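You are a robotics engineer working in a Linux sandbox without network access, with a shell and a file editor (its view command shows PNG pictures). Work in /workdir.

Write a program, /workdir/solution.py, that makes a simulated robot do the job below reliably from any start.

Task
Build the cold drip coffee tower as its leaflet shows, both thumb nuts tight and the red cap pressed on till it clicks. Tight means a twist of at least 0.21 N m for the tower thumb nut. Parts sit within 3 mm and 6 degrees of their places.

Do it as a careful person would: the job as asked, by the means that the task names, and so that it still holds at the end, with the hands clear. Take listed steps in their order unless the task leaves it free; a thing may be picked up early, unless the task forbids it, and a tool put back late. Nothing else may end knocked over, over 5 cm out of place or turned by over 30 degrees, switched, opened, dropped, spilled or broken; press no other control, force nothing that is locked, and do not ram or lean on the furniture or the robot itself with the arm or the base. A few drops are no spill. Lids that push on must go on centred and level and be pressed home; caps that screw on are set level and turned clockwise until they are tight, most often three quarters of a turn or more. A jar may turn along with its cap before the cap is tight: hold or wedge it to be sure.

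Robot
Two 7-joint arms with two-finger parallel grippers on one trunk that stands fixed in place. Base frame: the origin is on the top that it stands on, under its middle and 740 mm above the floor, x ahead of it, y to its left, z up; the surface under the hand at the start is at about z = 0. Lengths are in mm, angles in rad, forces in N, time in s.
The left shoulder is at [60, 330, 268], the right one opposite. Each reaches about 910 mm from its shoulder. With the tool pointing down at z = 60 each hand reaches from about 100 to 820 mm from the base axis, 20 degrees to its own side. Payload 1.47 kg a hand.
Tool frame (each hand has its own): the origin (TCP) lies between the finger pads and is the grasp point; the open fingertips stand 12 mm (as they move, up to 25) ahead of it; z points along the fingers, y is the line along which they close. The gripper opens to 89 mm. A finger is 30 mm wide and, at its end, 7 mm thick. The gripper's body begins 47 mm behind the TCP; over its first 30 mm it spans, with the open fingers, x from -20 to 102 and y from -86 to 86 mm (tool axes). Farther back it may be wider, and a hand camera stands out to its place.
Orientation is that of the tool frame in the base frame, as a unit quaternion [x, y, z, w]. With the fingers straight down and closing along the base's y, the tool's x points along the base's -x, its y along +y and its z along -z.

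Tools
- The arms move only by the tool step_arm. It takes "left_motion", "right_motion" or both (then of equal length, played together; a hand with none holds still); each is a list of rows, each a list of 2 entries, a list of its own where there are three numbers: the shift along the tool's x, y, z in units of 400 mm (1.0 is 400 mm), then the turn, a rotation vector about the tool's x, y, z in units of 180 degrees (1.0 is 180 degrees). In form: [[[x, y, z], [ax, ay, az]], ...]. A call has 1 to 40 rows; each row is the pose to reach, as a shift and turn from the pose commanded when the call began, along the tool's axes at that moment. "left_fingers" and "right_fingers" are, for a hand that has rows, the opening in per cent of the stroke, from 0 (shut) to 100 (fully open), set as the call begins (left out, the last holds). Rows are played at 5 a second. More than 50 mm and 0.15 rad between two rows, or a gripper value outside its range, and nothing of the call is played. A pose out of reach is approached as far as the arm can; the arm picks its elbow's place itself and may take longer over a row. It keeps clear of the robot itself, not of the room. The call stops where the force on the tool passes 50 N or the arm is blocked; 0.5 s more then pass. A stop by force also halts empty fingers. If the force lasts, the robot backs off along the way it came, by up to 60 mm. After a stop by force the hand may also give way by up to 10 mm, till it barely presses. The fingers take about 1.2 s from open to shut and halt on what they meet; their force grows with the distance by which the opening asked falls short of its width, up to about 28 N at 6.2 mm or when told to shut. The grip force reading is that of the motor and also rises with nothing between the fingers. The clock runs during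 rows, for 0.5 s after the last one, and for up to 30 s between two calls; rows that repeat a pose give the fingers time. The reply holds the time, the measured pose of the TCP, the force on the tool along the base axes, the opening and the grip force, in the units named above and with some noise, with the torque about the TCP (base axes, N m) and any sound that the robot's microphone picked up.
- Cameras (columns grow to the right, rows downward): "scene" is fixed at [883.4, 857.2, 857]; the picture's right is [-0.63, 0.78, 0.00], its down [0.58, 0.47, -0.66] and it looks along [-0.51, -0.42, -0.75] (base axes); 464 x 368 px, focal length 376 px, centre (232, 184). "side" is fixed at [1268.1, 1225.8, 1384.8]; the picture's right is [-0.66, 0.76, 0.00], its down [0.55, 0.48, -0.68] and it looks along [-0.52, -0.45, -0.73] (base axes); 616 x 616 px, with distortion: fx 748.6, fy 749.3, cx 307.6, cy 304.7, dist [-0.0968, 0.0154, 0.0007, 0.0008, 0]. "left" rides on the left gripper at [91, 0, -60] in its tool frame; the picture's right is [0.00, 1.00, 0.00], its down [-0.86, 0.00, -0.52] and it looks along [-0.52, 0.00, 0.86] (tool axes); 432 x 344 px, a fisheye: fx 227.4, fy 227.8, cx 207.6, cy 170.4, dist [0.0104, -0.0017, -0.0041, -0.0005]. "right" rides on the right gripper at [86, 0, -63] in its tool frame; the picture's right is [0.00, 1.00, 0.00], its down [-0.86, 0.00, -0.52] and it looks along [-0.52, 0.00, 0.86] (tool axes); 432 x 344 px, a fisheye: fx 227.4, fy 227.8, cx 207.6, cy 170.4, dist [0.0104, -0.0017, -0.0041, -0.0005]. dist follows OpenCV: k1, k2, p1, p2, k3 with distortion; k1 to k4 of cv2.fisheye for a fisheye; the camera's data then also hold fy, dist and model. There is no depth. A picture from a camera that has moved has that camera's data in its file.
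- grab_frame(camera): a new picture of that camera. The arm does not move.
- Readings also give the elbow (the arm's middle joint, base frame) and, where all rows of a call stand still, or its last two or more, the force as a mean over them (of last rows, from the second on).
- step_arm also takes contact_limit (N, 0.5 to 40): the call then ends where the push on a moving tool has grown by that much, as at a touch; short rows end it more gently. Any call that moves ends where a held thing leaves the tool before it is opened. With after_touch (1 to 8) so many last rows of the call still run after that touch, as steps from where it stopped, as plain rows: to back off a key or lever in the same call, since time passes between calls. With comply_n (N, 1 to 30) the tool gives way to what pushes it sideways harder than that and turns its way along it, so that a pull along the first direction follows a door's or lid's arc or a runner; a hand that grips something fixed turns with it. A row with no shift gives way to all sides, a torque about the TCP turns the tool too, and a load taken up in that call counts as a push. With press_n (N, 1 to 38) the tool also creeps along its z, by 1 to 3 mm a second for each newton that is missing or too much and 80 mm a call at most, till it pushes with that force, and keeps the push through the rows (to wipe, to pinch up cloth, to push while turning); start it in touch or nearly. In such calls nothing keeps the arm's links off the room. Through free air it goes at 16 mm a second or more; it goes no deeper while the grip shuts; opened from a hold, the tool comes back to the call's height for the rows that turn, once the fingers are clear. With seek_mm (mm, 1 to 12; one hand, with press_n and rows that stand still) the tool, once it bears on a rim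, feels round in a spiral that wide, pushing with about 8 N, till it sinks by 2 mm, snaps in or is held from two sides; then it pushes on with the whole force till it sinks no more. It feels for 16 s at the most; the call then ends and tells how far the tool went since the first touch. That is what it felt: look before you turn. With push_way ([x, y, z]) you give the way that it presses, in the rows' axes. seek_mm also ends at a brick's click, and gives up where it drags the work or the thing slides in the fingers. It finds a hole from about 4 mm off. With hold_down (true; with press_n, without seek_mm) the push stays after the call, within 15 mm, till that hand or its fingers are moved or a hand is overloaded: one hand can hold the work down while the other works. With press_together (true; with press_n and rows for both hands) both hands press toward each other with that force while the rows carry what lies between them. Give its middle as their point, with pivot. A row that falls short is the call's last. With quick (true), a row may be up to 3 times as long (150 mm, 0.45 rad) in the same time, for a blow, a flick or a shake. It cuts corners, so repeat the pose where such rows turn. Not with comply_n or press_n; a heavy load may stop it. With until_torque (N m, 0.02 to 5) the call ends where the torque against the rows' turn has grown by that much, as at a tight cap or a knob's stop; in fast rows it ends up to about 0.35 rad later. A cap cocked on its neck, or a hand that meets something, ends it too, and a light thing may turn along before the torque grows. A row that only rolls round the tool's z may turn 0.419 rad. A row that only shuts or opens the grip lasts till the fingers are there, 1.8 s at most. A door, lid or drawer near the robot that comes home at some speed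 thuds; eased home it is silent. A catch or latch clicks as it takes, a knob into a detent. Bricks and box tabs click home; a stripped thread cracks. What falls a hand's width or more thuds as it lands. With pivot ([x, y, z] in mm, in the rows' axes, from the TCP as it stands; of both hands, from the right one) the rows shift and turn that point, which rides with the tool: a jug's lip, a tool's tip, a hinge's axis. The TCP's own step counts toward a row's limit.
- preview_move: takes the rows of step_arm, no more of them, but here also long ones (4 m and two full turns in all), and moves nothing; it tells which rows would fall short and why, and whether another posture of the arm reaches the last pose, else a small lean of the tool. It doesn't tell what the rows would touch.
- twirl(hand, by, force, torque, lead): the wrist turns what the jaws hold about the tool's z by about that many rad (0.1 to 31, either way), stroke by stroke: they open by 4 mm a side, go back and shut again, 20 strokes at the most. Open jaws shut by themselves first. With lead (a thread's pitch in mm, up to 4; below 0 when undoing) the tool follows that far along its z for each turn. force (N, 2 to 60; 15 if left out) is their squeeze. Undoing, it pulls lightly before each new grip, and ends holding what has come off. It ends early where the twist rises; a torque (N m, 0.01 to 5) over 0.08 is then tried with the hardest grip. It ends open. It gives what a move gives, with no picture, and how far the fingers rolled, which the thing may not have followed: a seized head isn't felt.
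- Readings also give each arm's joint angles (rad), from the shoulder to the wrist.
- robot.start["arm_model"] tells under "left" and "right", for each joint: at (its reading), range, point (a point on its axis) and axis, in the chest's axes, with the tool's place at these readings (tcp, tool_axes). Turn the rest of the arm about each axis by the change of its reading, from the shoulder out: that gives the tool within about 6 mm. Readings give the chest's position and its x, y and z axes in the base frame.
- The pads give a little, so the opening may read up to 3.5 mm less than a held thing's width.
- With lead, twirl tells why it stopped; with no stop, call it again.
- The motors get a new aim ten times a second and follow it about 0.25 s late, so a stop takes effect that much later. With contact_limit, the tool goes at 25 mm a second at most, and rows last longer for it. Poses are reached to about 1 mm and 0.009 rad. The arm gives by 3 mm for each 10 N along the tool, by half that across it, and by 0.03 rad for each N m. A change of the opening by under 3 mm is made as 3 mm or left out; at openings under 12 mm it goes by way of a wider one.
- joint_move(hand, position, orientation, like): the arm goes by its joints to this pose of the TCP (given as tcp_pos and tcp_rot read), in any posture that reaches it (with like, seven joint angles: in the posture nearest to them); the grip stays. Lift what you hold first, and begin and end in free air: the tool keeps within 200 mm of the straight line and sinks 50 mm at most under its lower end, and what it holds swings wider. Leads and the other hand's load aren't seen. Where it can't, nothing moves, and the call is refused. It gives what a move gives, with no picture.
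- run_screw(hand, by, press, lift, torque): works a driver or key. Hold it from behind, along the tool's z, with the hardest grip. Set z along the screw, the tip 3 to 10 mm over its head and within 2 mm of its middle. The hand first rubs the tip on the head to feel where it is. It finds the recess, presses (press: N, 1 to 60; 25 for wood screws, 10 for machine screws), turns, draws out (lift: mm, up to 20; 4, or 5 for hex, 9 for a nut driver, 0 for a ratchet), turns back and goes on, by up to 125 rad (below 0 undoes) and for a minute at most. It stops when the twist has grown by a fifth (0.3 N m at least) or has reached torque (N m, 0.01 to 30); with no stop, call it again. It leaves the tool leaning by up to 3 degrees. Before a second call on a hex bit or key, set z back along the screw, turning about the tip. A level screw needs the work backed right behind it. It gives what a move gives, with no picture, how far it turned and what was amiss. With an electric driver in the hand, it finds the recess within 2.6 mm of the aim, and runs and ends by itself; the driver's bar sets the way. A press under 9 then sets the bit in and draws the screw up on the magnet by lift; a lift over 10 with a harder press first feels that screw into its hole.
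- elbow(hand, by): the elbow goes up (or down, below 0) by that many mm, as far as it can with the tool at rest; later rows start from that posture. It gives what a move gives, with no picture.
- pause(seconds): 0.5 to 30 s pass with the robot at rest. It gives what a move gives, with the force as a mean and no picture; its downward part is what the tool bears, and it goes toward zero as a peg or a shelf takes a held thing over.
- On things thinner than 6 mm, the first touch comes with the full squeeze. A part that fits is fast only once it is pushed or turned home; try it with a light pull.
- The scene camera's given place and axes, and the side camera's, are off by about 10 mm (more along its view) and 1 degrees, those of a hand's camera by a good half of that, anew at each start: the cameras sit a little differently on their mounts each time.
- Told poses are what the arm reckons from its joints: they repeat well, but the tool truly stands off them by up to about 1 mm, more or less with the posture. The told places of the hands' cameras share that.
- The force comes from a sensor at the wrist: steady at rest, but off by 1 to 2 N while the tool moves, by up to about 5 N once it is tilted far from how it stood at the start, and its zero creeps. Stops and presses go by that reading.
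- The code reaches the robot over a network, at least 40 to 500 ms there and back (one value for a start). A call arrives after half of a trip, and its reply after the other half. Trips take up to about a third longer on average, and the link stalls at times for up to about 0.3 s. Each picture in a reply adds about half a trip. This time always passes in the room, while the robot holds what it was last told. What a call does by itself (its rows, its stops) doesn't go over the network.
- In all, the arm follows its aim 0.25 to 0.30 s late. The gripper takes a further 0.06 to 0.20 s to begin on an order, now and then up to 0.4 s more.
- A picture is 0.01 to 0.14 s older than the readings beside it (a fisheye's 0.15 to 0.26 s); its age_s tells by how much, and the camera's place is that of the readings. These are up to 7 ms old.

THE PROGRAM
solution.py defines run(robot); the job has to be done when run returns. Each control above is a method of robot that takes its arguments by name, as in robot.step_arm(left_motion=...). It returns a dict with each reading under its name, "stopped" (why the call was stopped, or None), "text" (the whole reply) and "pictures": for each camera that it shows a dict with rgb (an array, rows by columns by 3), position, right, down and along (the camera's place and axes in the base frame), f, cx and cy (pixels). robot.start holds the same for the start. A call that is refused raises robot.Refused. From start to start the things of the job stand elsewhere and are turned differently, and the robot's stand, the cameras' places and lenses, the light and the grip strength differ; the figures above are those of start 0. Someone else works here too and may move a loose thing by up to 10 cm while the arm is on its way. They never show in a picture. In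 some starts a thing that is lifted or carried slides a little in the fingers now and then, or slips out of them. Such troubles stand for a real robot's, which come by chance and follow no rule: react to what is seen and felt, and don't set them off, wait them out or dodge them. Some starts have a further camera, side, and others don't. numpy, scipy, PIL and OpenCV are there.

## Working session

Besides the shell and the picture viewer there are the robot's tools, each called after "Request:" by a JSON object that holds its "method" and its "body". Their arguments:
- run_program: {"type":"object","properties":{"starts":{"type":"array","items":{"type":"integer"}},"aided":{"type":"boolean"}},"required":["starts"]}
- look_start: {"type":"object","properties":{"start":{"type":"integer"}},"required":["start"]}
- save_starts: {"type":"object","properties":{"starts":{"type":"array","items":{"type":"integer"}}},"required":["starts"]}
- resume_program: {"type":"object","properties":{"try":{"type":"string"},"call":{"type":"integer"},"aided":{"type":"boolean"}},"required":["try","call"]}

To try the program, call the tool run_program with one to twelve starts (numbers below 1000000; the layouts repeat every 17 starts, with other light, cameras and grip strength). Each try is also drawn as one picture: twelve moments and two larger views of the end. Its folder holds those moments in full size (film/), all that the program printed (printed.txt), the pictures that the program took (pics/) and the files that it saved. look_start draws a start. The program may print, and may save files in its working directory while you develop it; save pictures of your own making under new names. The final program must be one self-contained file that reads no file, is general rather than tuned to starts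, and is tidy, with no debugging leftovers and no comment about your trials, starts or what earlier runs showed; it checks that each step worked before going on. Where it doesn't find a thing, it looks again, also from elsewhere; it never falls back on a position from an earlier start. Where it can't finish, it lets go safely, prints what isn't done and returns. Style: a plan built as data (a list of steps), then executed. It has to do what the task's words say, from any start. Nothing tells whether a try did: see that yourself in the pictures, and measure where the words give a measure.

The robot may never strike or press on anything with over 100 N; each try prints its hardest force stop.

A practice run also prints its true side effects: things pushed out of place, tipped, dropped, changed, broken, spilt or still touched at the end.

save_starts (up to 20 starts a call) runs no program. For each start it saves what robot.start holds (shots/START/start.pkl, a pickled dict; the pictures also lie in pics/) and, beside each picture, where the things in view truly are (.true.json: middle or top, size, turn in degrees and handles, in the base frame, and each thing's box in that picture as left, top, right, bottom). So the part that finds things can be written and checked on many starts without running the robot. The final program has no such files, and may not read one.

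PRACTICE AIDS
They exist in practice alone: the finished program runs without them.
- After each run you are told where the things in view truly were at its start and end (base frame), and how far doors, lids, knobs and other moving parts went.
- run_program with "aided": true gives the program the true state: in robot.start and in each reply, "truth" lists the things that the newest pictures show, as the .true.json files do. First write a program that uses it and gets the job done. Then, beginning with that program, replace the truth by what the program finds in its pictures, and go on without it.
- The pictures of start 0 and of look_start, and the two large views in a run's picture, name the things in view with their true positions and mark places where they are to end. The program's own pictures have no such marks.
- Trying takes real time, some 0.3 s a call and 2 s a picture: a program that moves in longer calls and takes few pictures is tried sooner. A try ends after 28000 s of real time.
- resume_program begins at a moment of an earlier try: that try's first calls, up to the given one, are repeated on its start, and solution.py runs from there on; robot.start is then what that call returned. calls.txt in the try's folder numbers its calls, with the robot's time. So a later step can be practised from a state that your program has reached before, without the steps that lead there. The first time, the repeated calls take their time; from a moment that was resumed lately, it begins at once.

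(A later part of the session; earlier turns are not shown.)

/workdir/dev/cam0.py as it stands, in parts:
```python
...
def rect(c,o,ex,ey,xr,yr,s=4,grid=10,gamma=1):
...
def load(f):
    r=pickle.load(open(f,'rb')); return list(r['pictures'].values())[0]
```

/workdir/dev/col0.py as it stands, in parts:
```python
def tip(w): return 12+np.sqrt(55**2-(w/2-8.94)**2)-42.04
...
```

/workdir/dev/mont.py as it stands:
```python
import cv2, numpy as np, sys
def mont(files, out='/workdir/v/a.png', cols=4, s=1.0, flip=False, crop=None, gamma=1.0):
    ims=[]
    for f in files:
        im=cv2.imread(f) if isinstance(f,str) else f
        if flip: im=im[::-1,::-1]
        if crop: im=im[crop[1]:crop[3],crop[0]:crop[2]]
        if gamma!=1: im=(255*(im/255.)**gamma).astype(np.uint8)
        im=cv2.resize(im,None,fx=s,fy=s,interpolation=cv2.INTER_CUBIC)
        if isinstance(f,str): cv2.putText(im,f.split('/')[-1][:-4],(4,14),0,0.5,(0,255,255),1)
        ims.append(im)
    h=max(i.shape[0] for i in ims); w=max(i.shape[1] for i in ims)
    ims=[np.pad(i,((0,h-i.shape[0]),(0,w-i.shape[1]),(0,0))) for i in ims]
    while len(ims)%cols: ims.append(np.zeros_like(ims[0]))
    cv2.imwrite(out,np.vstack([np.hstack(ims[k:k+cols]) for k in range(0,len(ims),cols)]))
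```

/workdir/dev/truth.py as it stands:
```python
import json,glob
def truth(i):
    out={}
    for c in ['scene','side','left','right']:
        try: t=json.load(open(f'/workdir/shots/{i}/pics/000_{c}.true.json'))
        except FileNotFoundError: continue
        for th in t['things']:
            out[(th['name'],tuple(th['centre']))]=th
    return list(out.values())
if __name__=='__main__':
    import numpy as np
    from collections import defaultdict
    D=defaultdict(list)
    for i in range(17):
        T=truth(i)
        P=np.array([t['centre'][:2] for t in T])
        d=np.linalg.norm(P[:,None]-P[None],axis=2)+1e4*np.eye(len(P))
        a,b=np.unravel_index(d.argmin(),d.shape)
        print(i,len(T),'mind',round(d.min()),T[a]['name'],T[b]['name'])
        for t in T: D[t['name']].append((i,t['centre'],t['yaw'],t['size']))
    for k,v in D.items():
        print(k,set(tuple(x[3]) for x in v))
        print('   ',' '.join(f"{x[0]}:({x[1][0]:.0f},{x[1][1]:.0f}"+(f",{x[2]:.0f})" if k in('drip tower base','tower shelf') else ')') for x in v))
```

View /workdir/v/a.png

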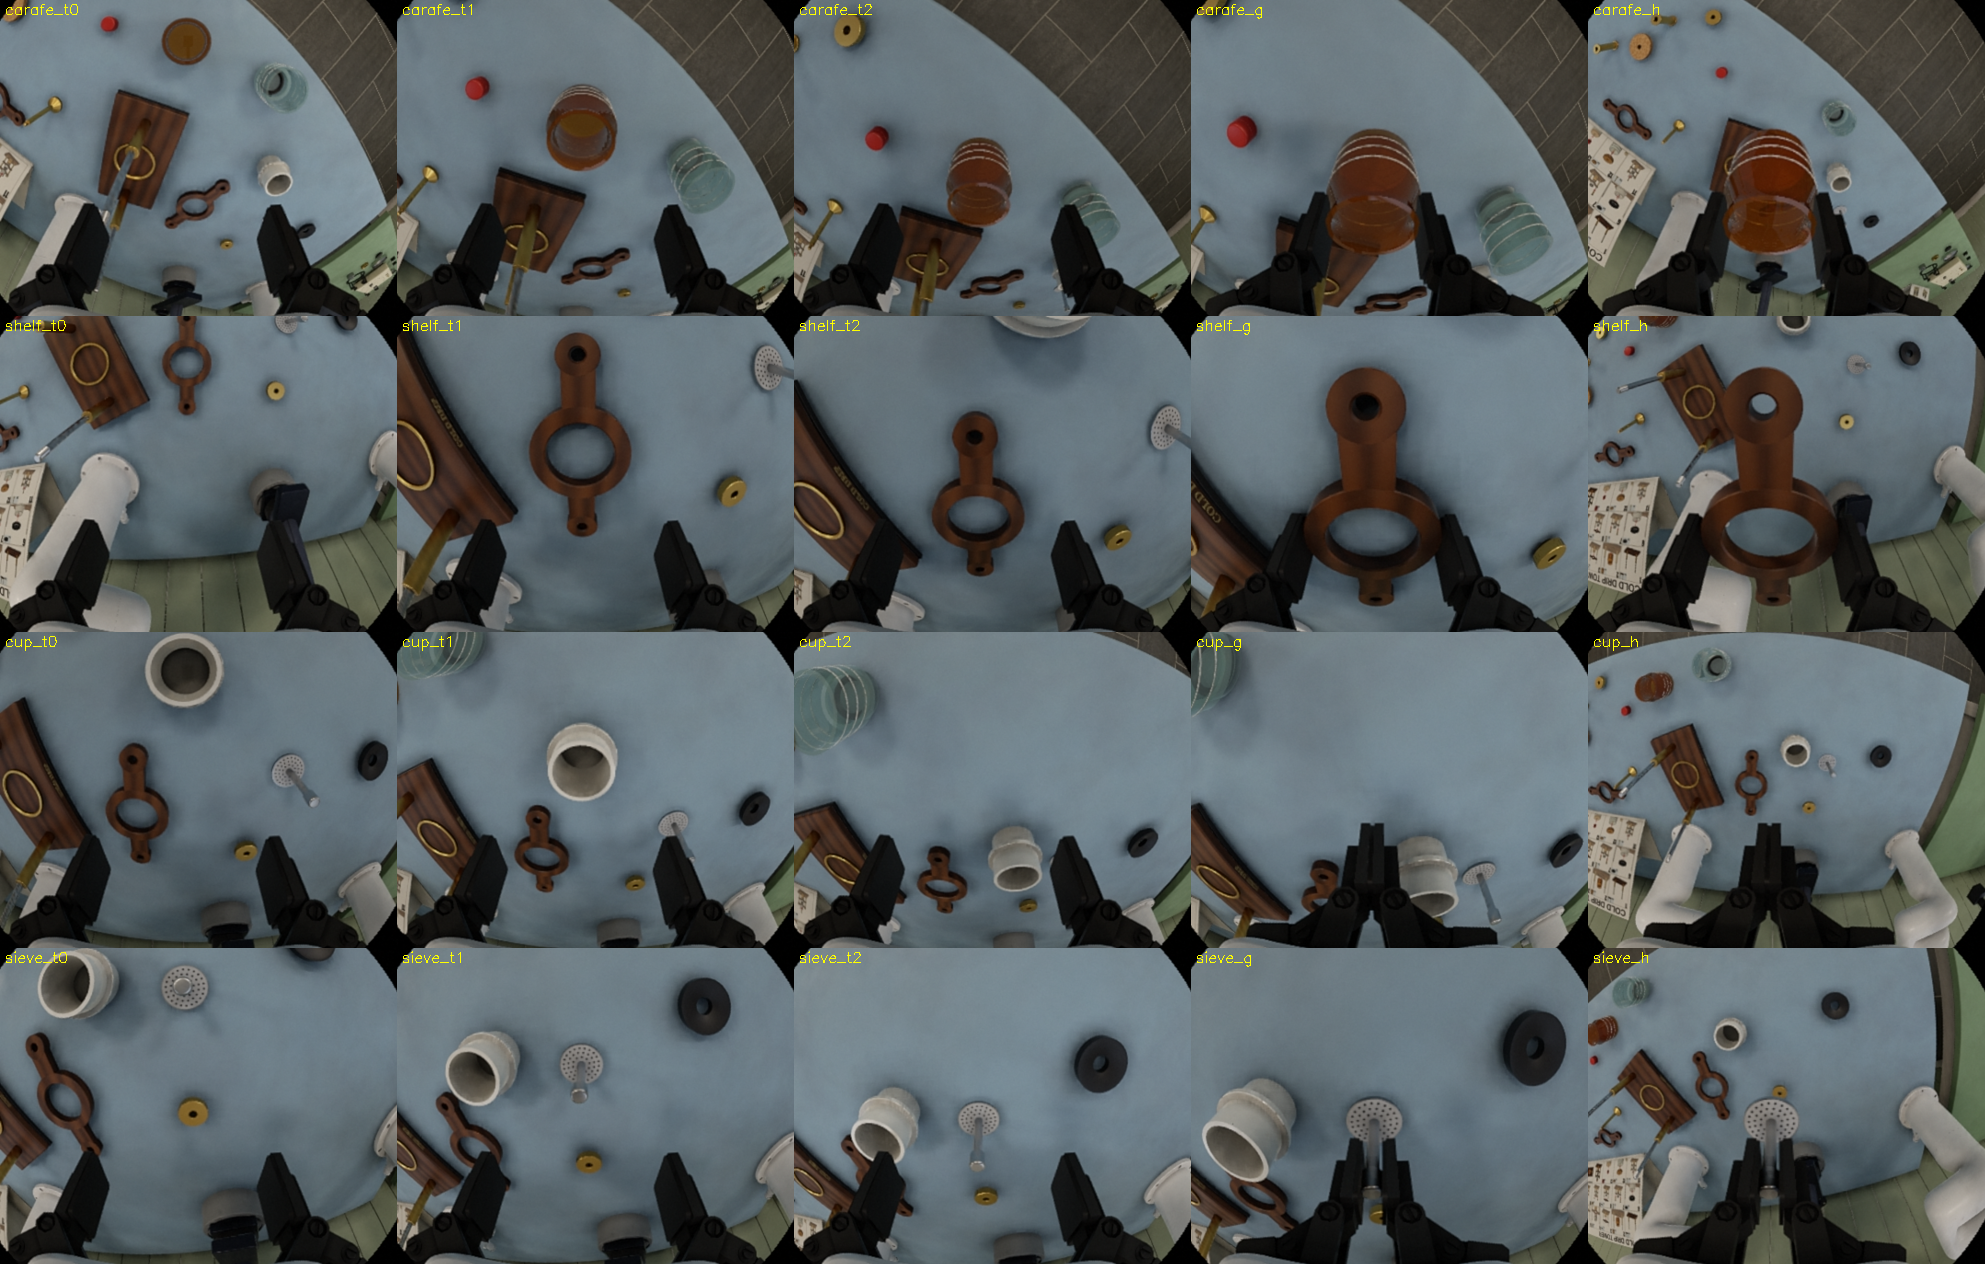

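View /workdir/v/b.png

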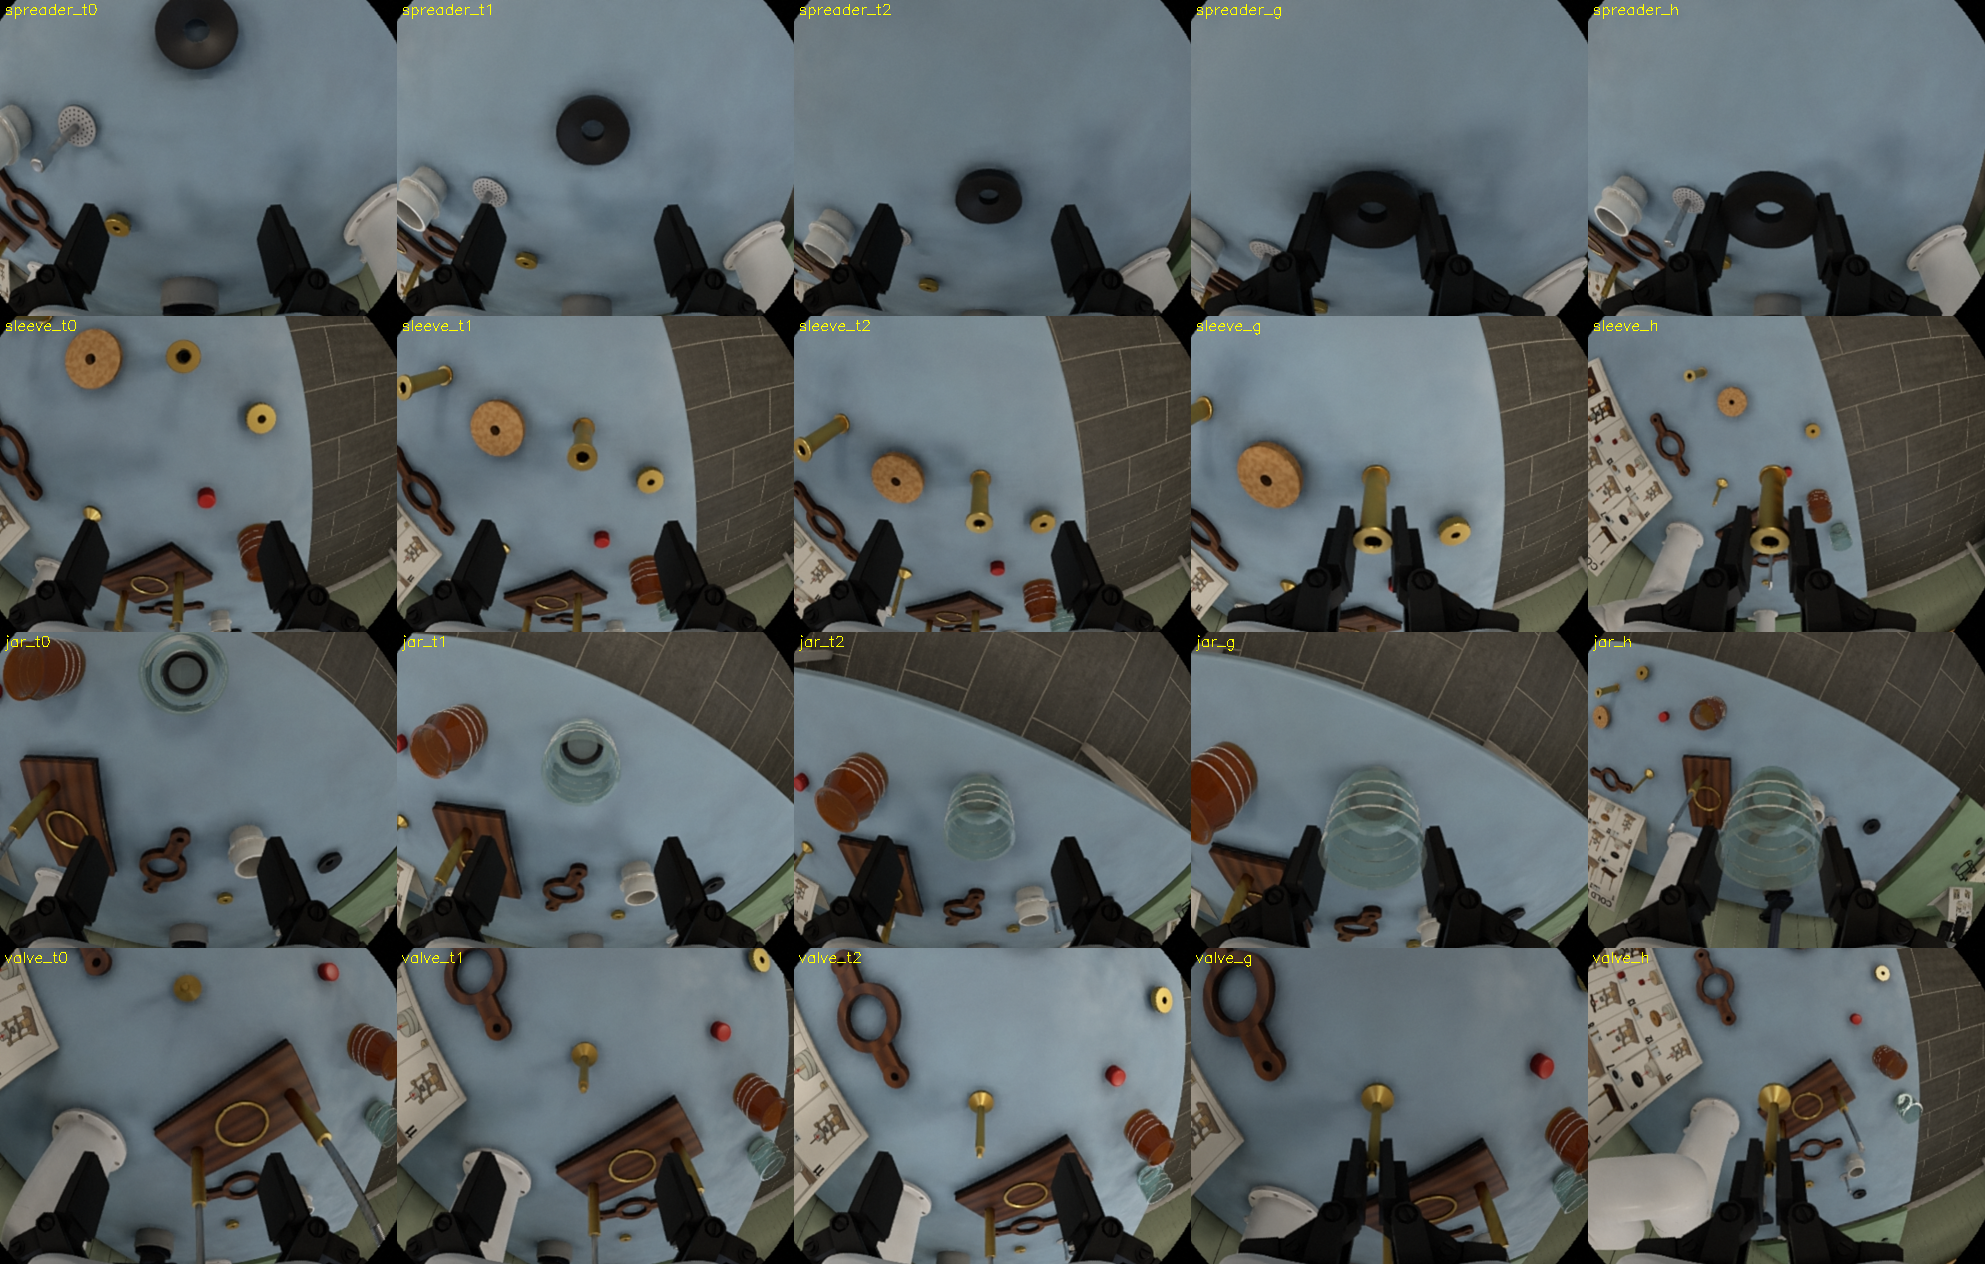

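View /workdir/v/c.png

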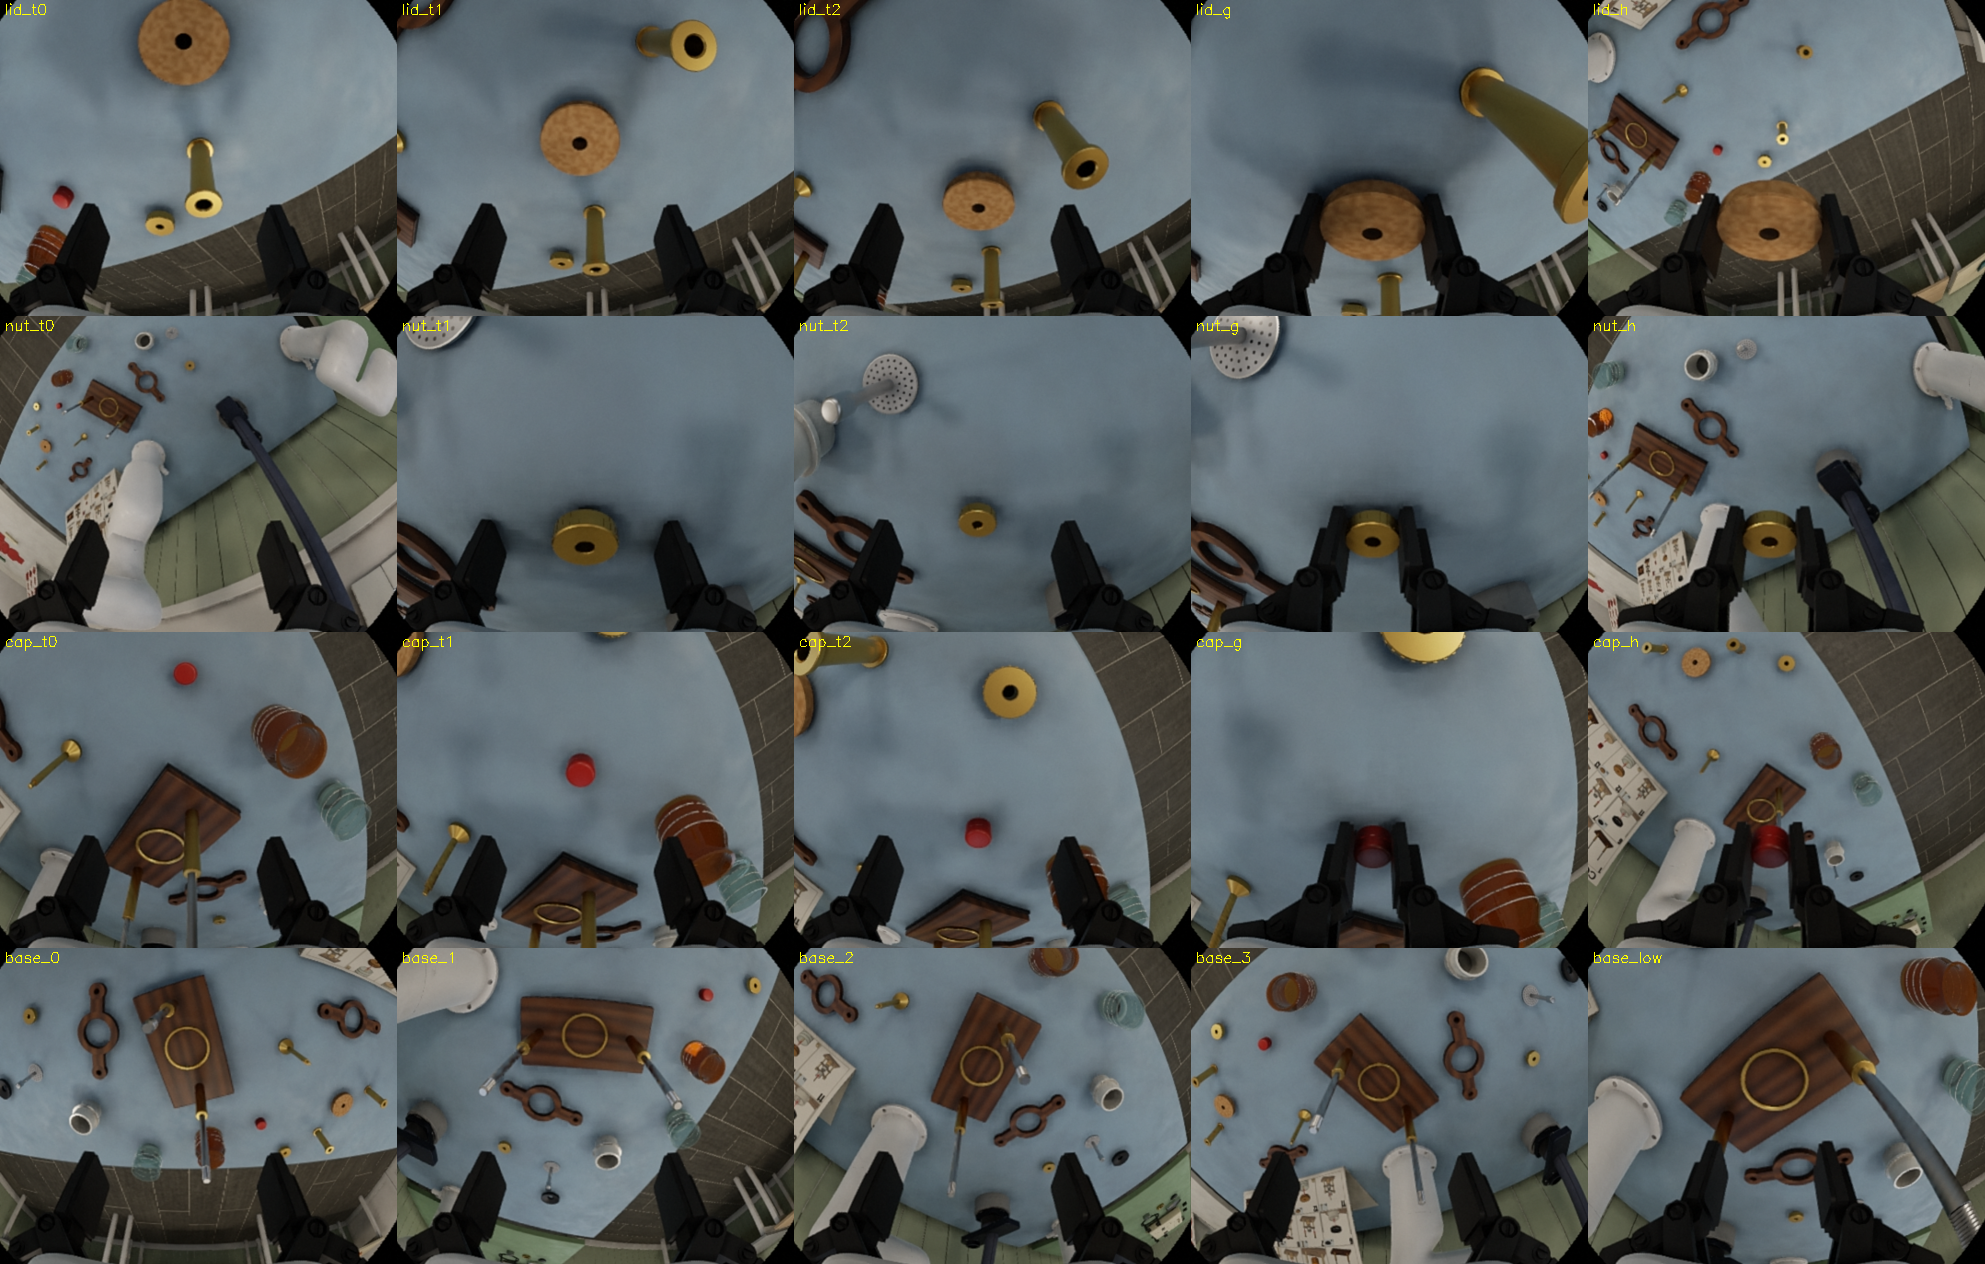

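```bash
cd /workdir; python3 - <<'E'
import sys,glob; sys.path.insert(0,'/workdir/dev')
from mont import mont
from cam0 import *
d='/workdir/runs/005_start14/'
N='carafe shelf sieve spreader sleeve jar valve lid nut cap'.split()
H=dict(carafe=66,shelf=12,cup=54,sieve=64,spreader=15,sleeve=66,jar=68,valve=88,lid=16,nut=15,cap=16)
ims=[]
for n in N:
    ims.append(rect(load(d+n+'_s0.pkl'),[560,30,330-H[n]/2],[0,-1,0],[0,0,-1],(-40,40),(-95,10),s=5,gamma=0.7))
mont(ims,cols=5)
mont([d+n+'_s1.png' for n in N],cols=5,flip=True,crop=(140,50,290,200),s=2.6,out='/workdir/v/b.png',gamma=0.6)
E
```

```text
(no output)
```

View /workdir/v/a.png

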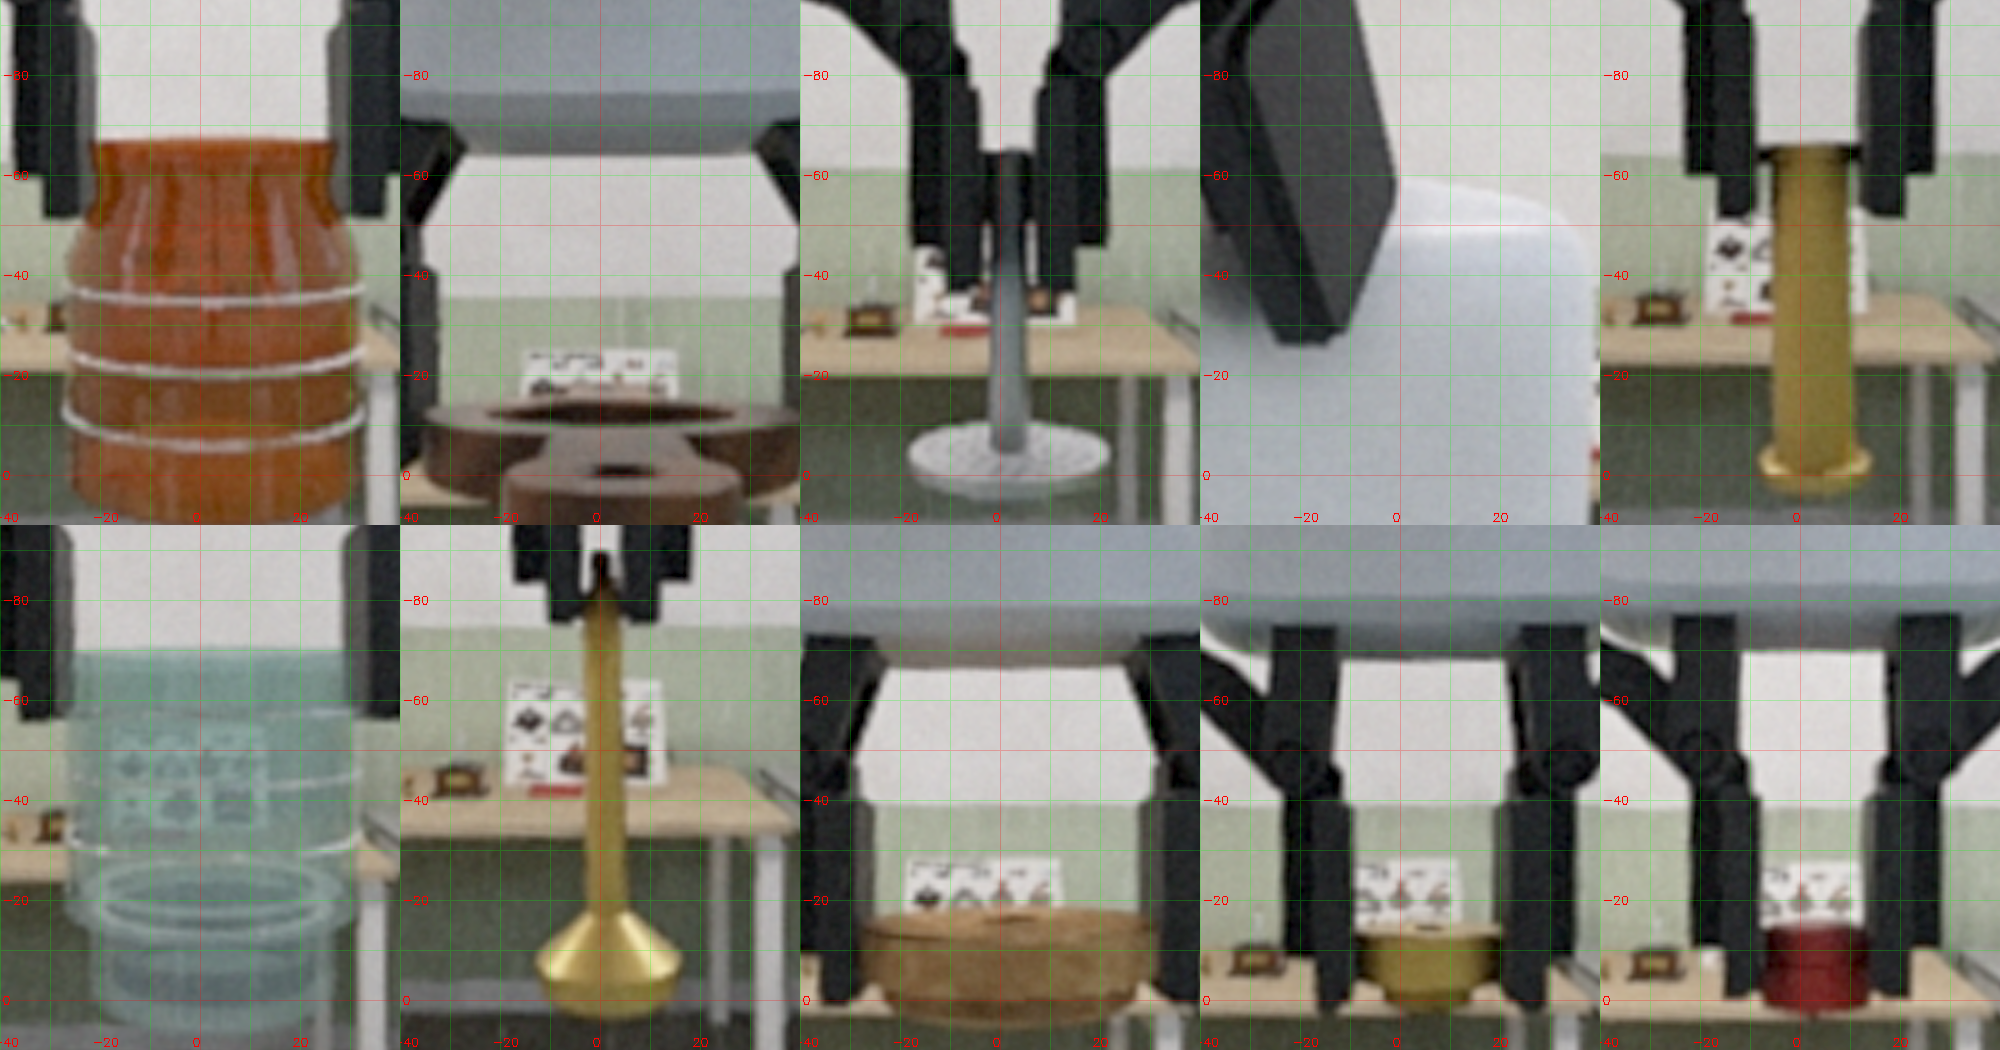

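View /workdir/v/b.png

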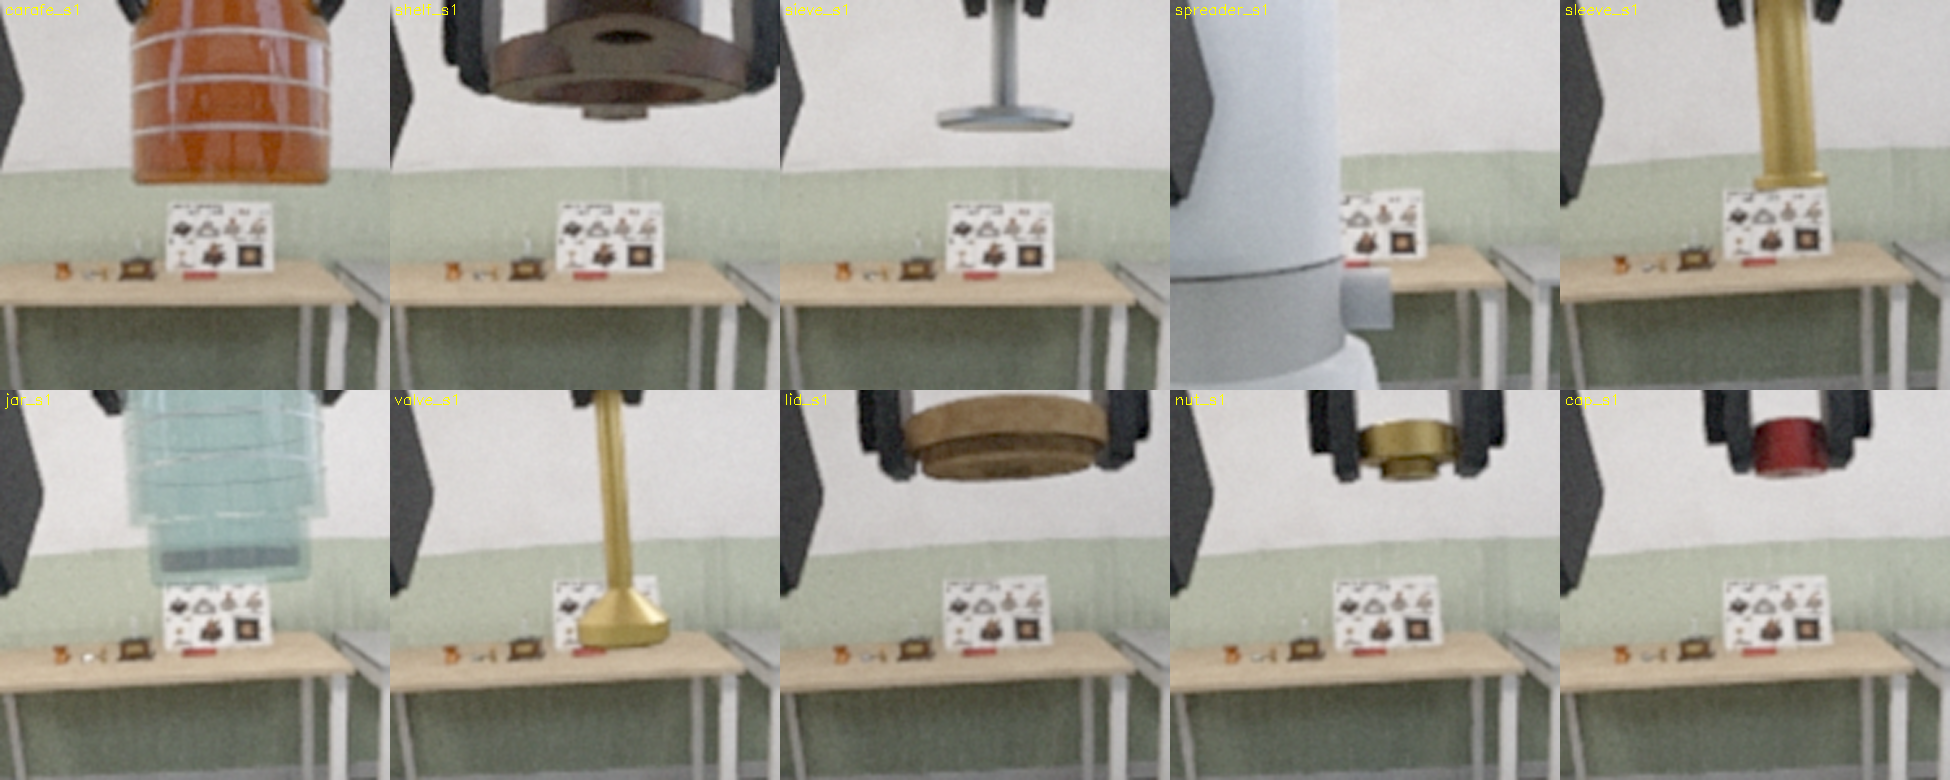

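```bash
cd /workdir
python3 - <<'E'
import sys,pickle; sys.path.insert(0,'/workdir/dev')
from mont import mont
from cam0 import *
from truth import truth
ims=[]
for i in range(17):
    s=pickle.load(open(f'/workdir/shots/{i}/start.pkl','rb'))
    k=0.3
    a=rect(s['pictures']['side'],[0,0,0],[0,1,0],[1,0,0],(-750,1150),(-450,1050),s=k,grid=0)
    b=rect(s['pictures']['scene'],[0,0,0],[0,1,0],[1,0,0],(-750,1150),(-450,1050),s=k,grid=0)
    m=a.sum(2)==0; a[m]=b[m]
    for y in (330,-330,0): cv2.circle(a,(int((y+750)*k),int(450*k)),int(63*k),(0,0,255),1)
    cv2.circle(a,(int((330+750)*k),int(450*k)),int(200*k),(0,255,255),1)
    cv2.putText(a,str(i),(5,25),0,0.9,(0,255,255),2)
    ims.append(a)
mont(ims[:9],cols=3); mont(ims[9:],cols=3,out='/workdir/v/b.png')
E
```

```text
(no output)
```

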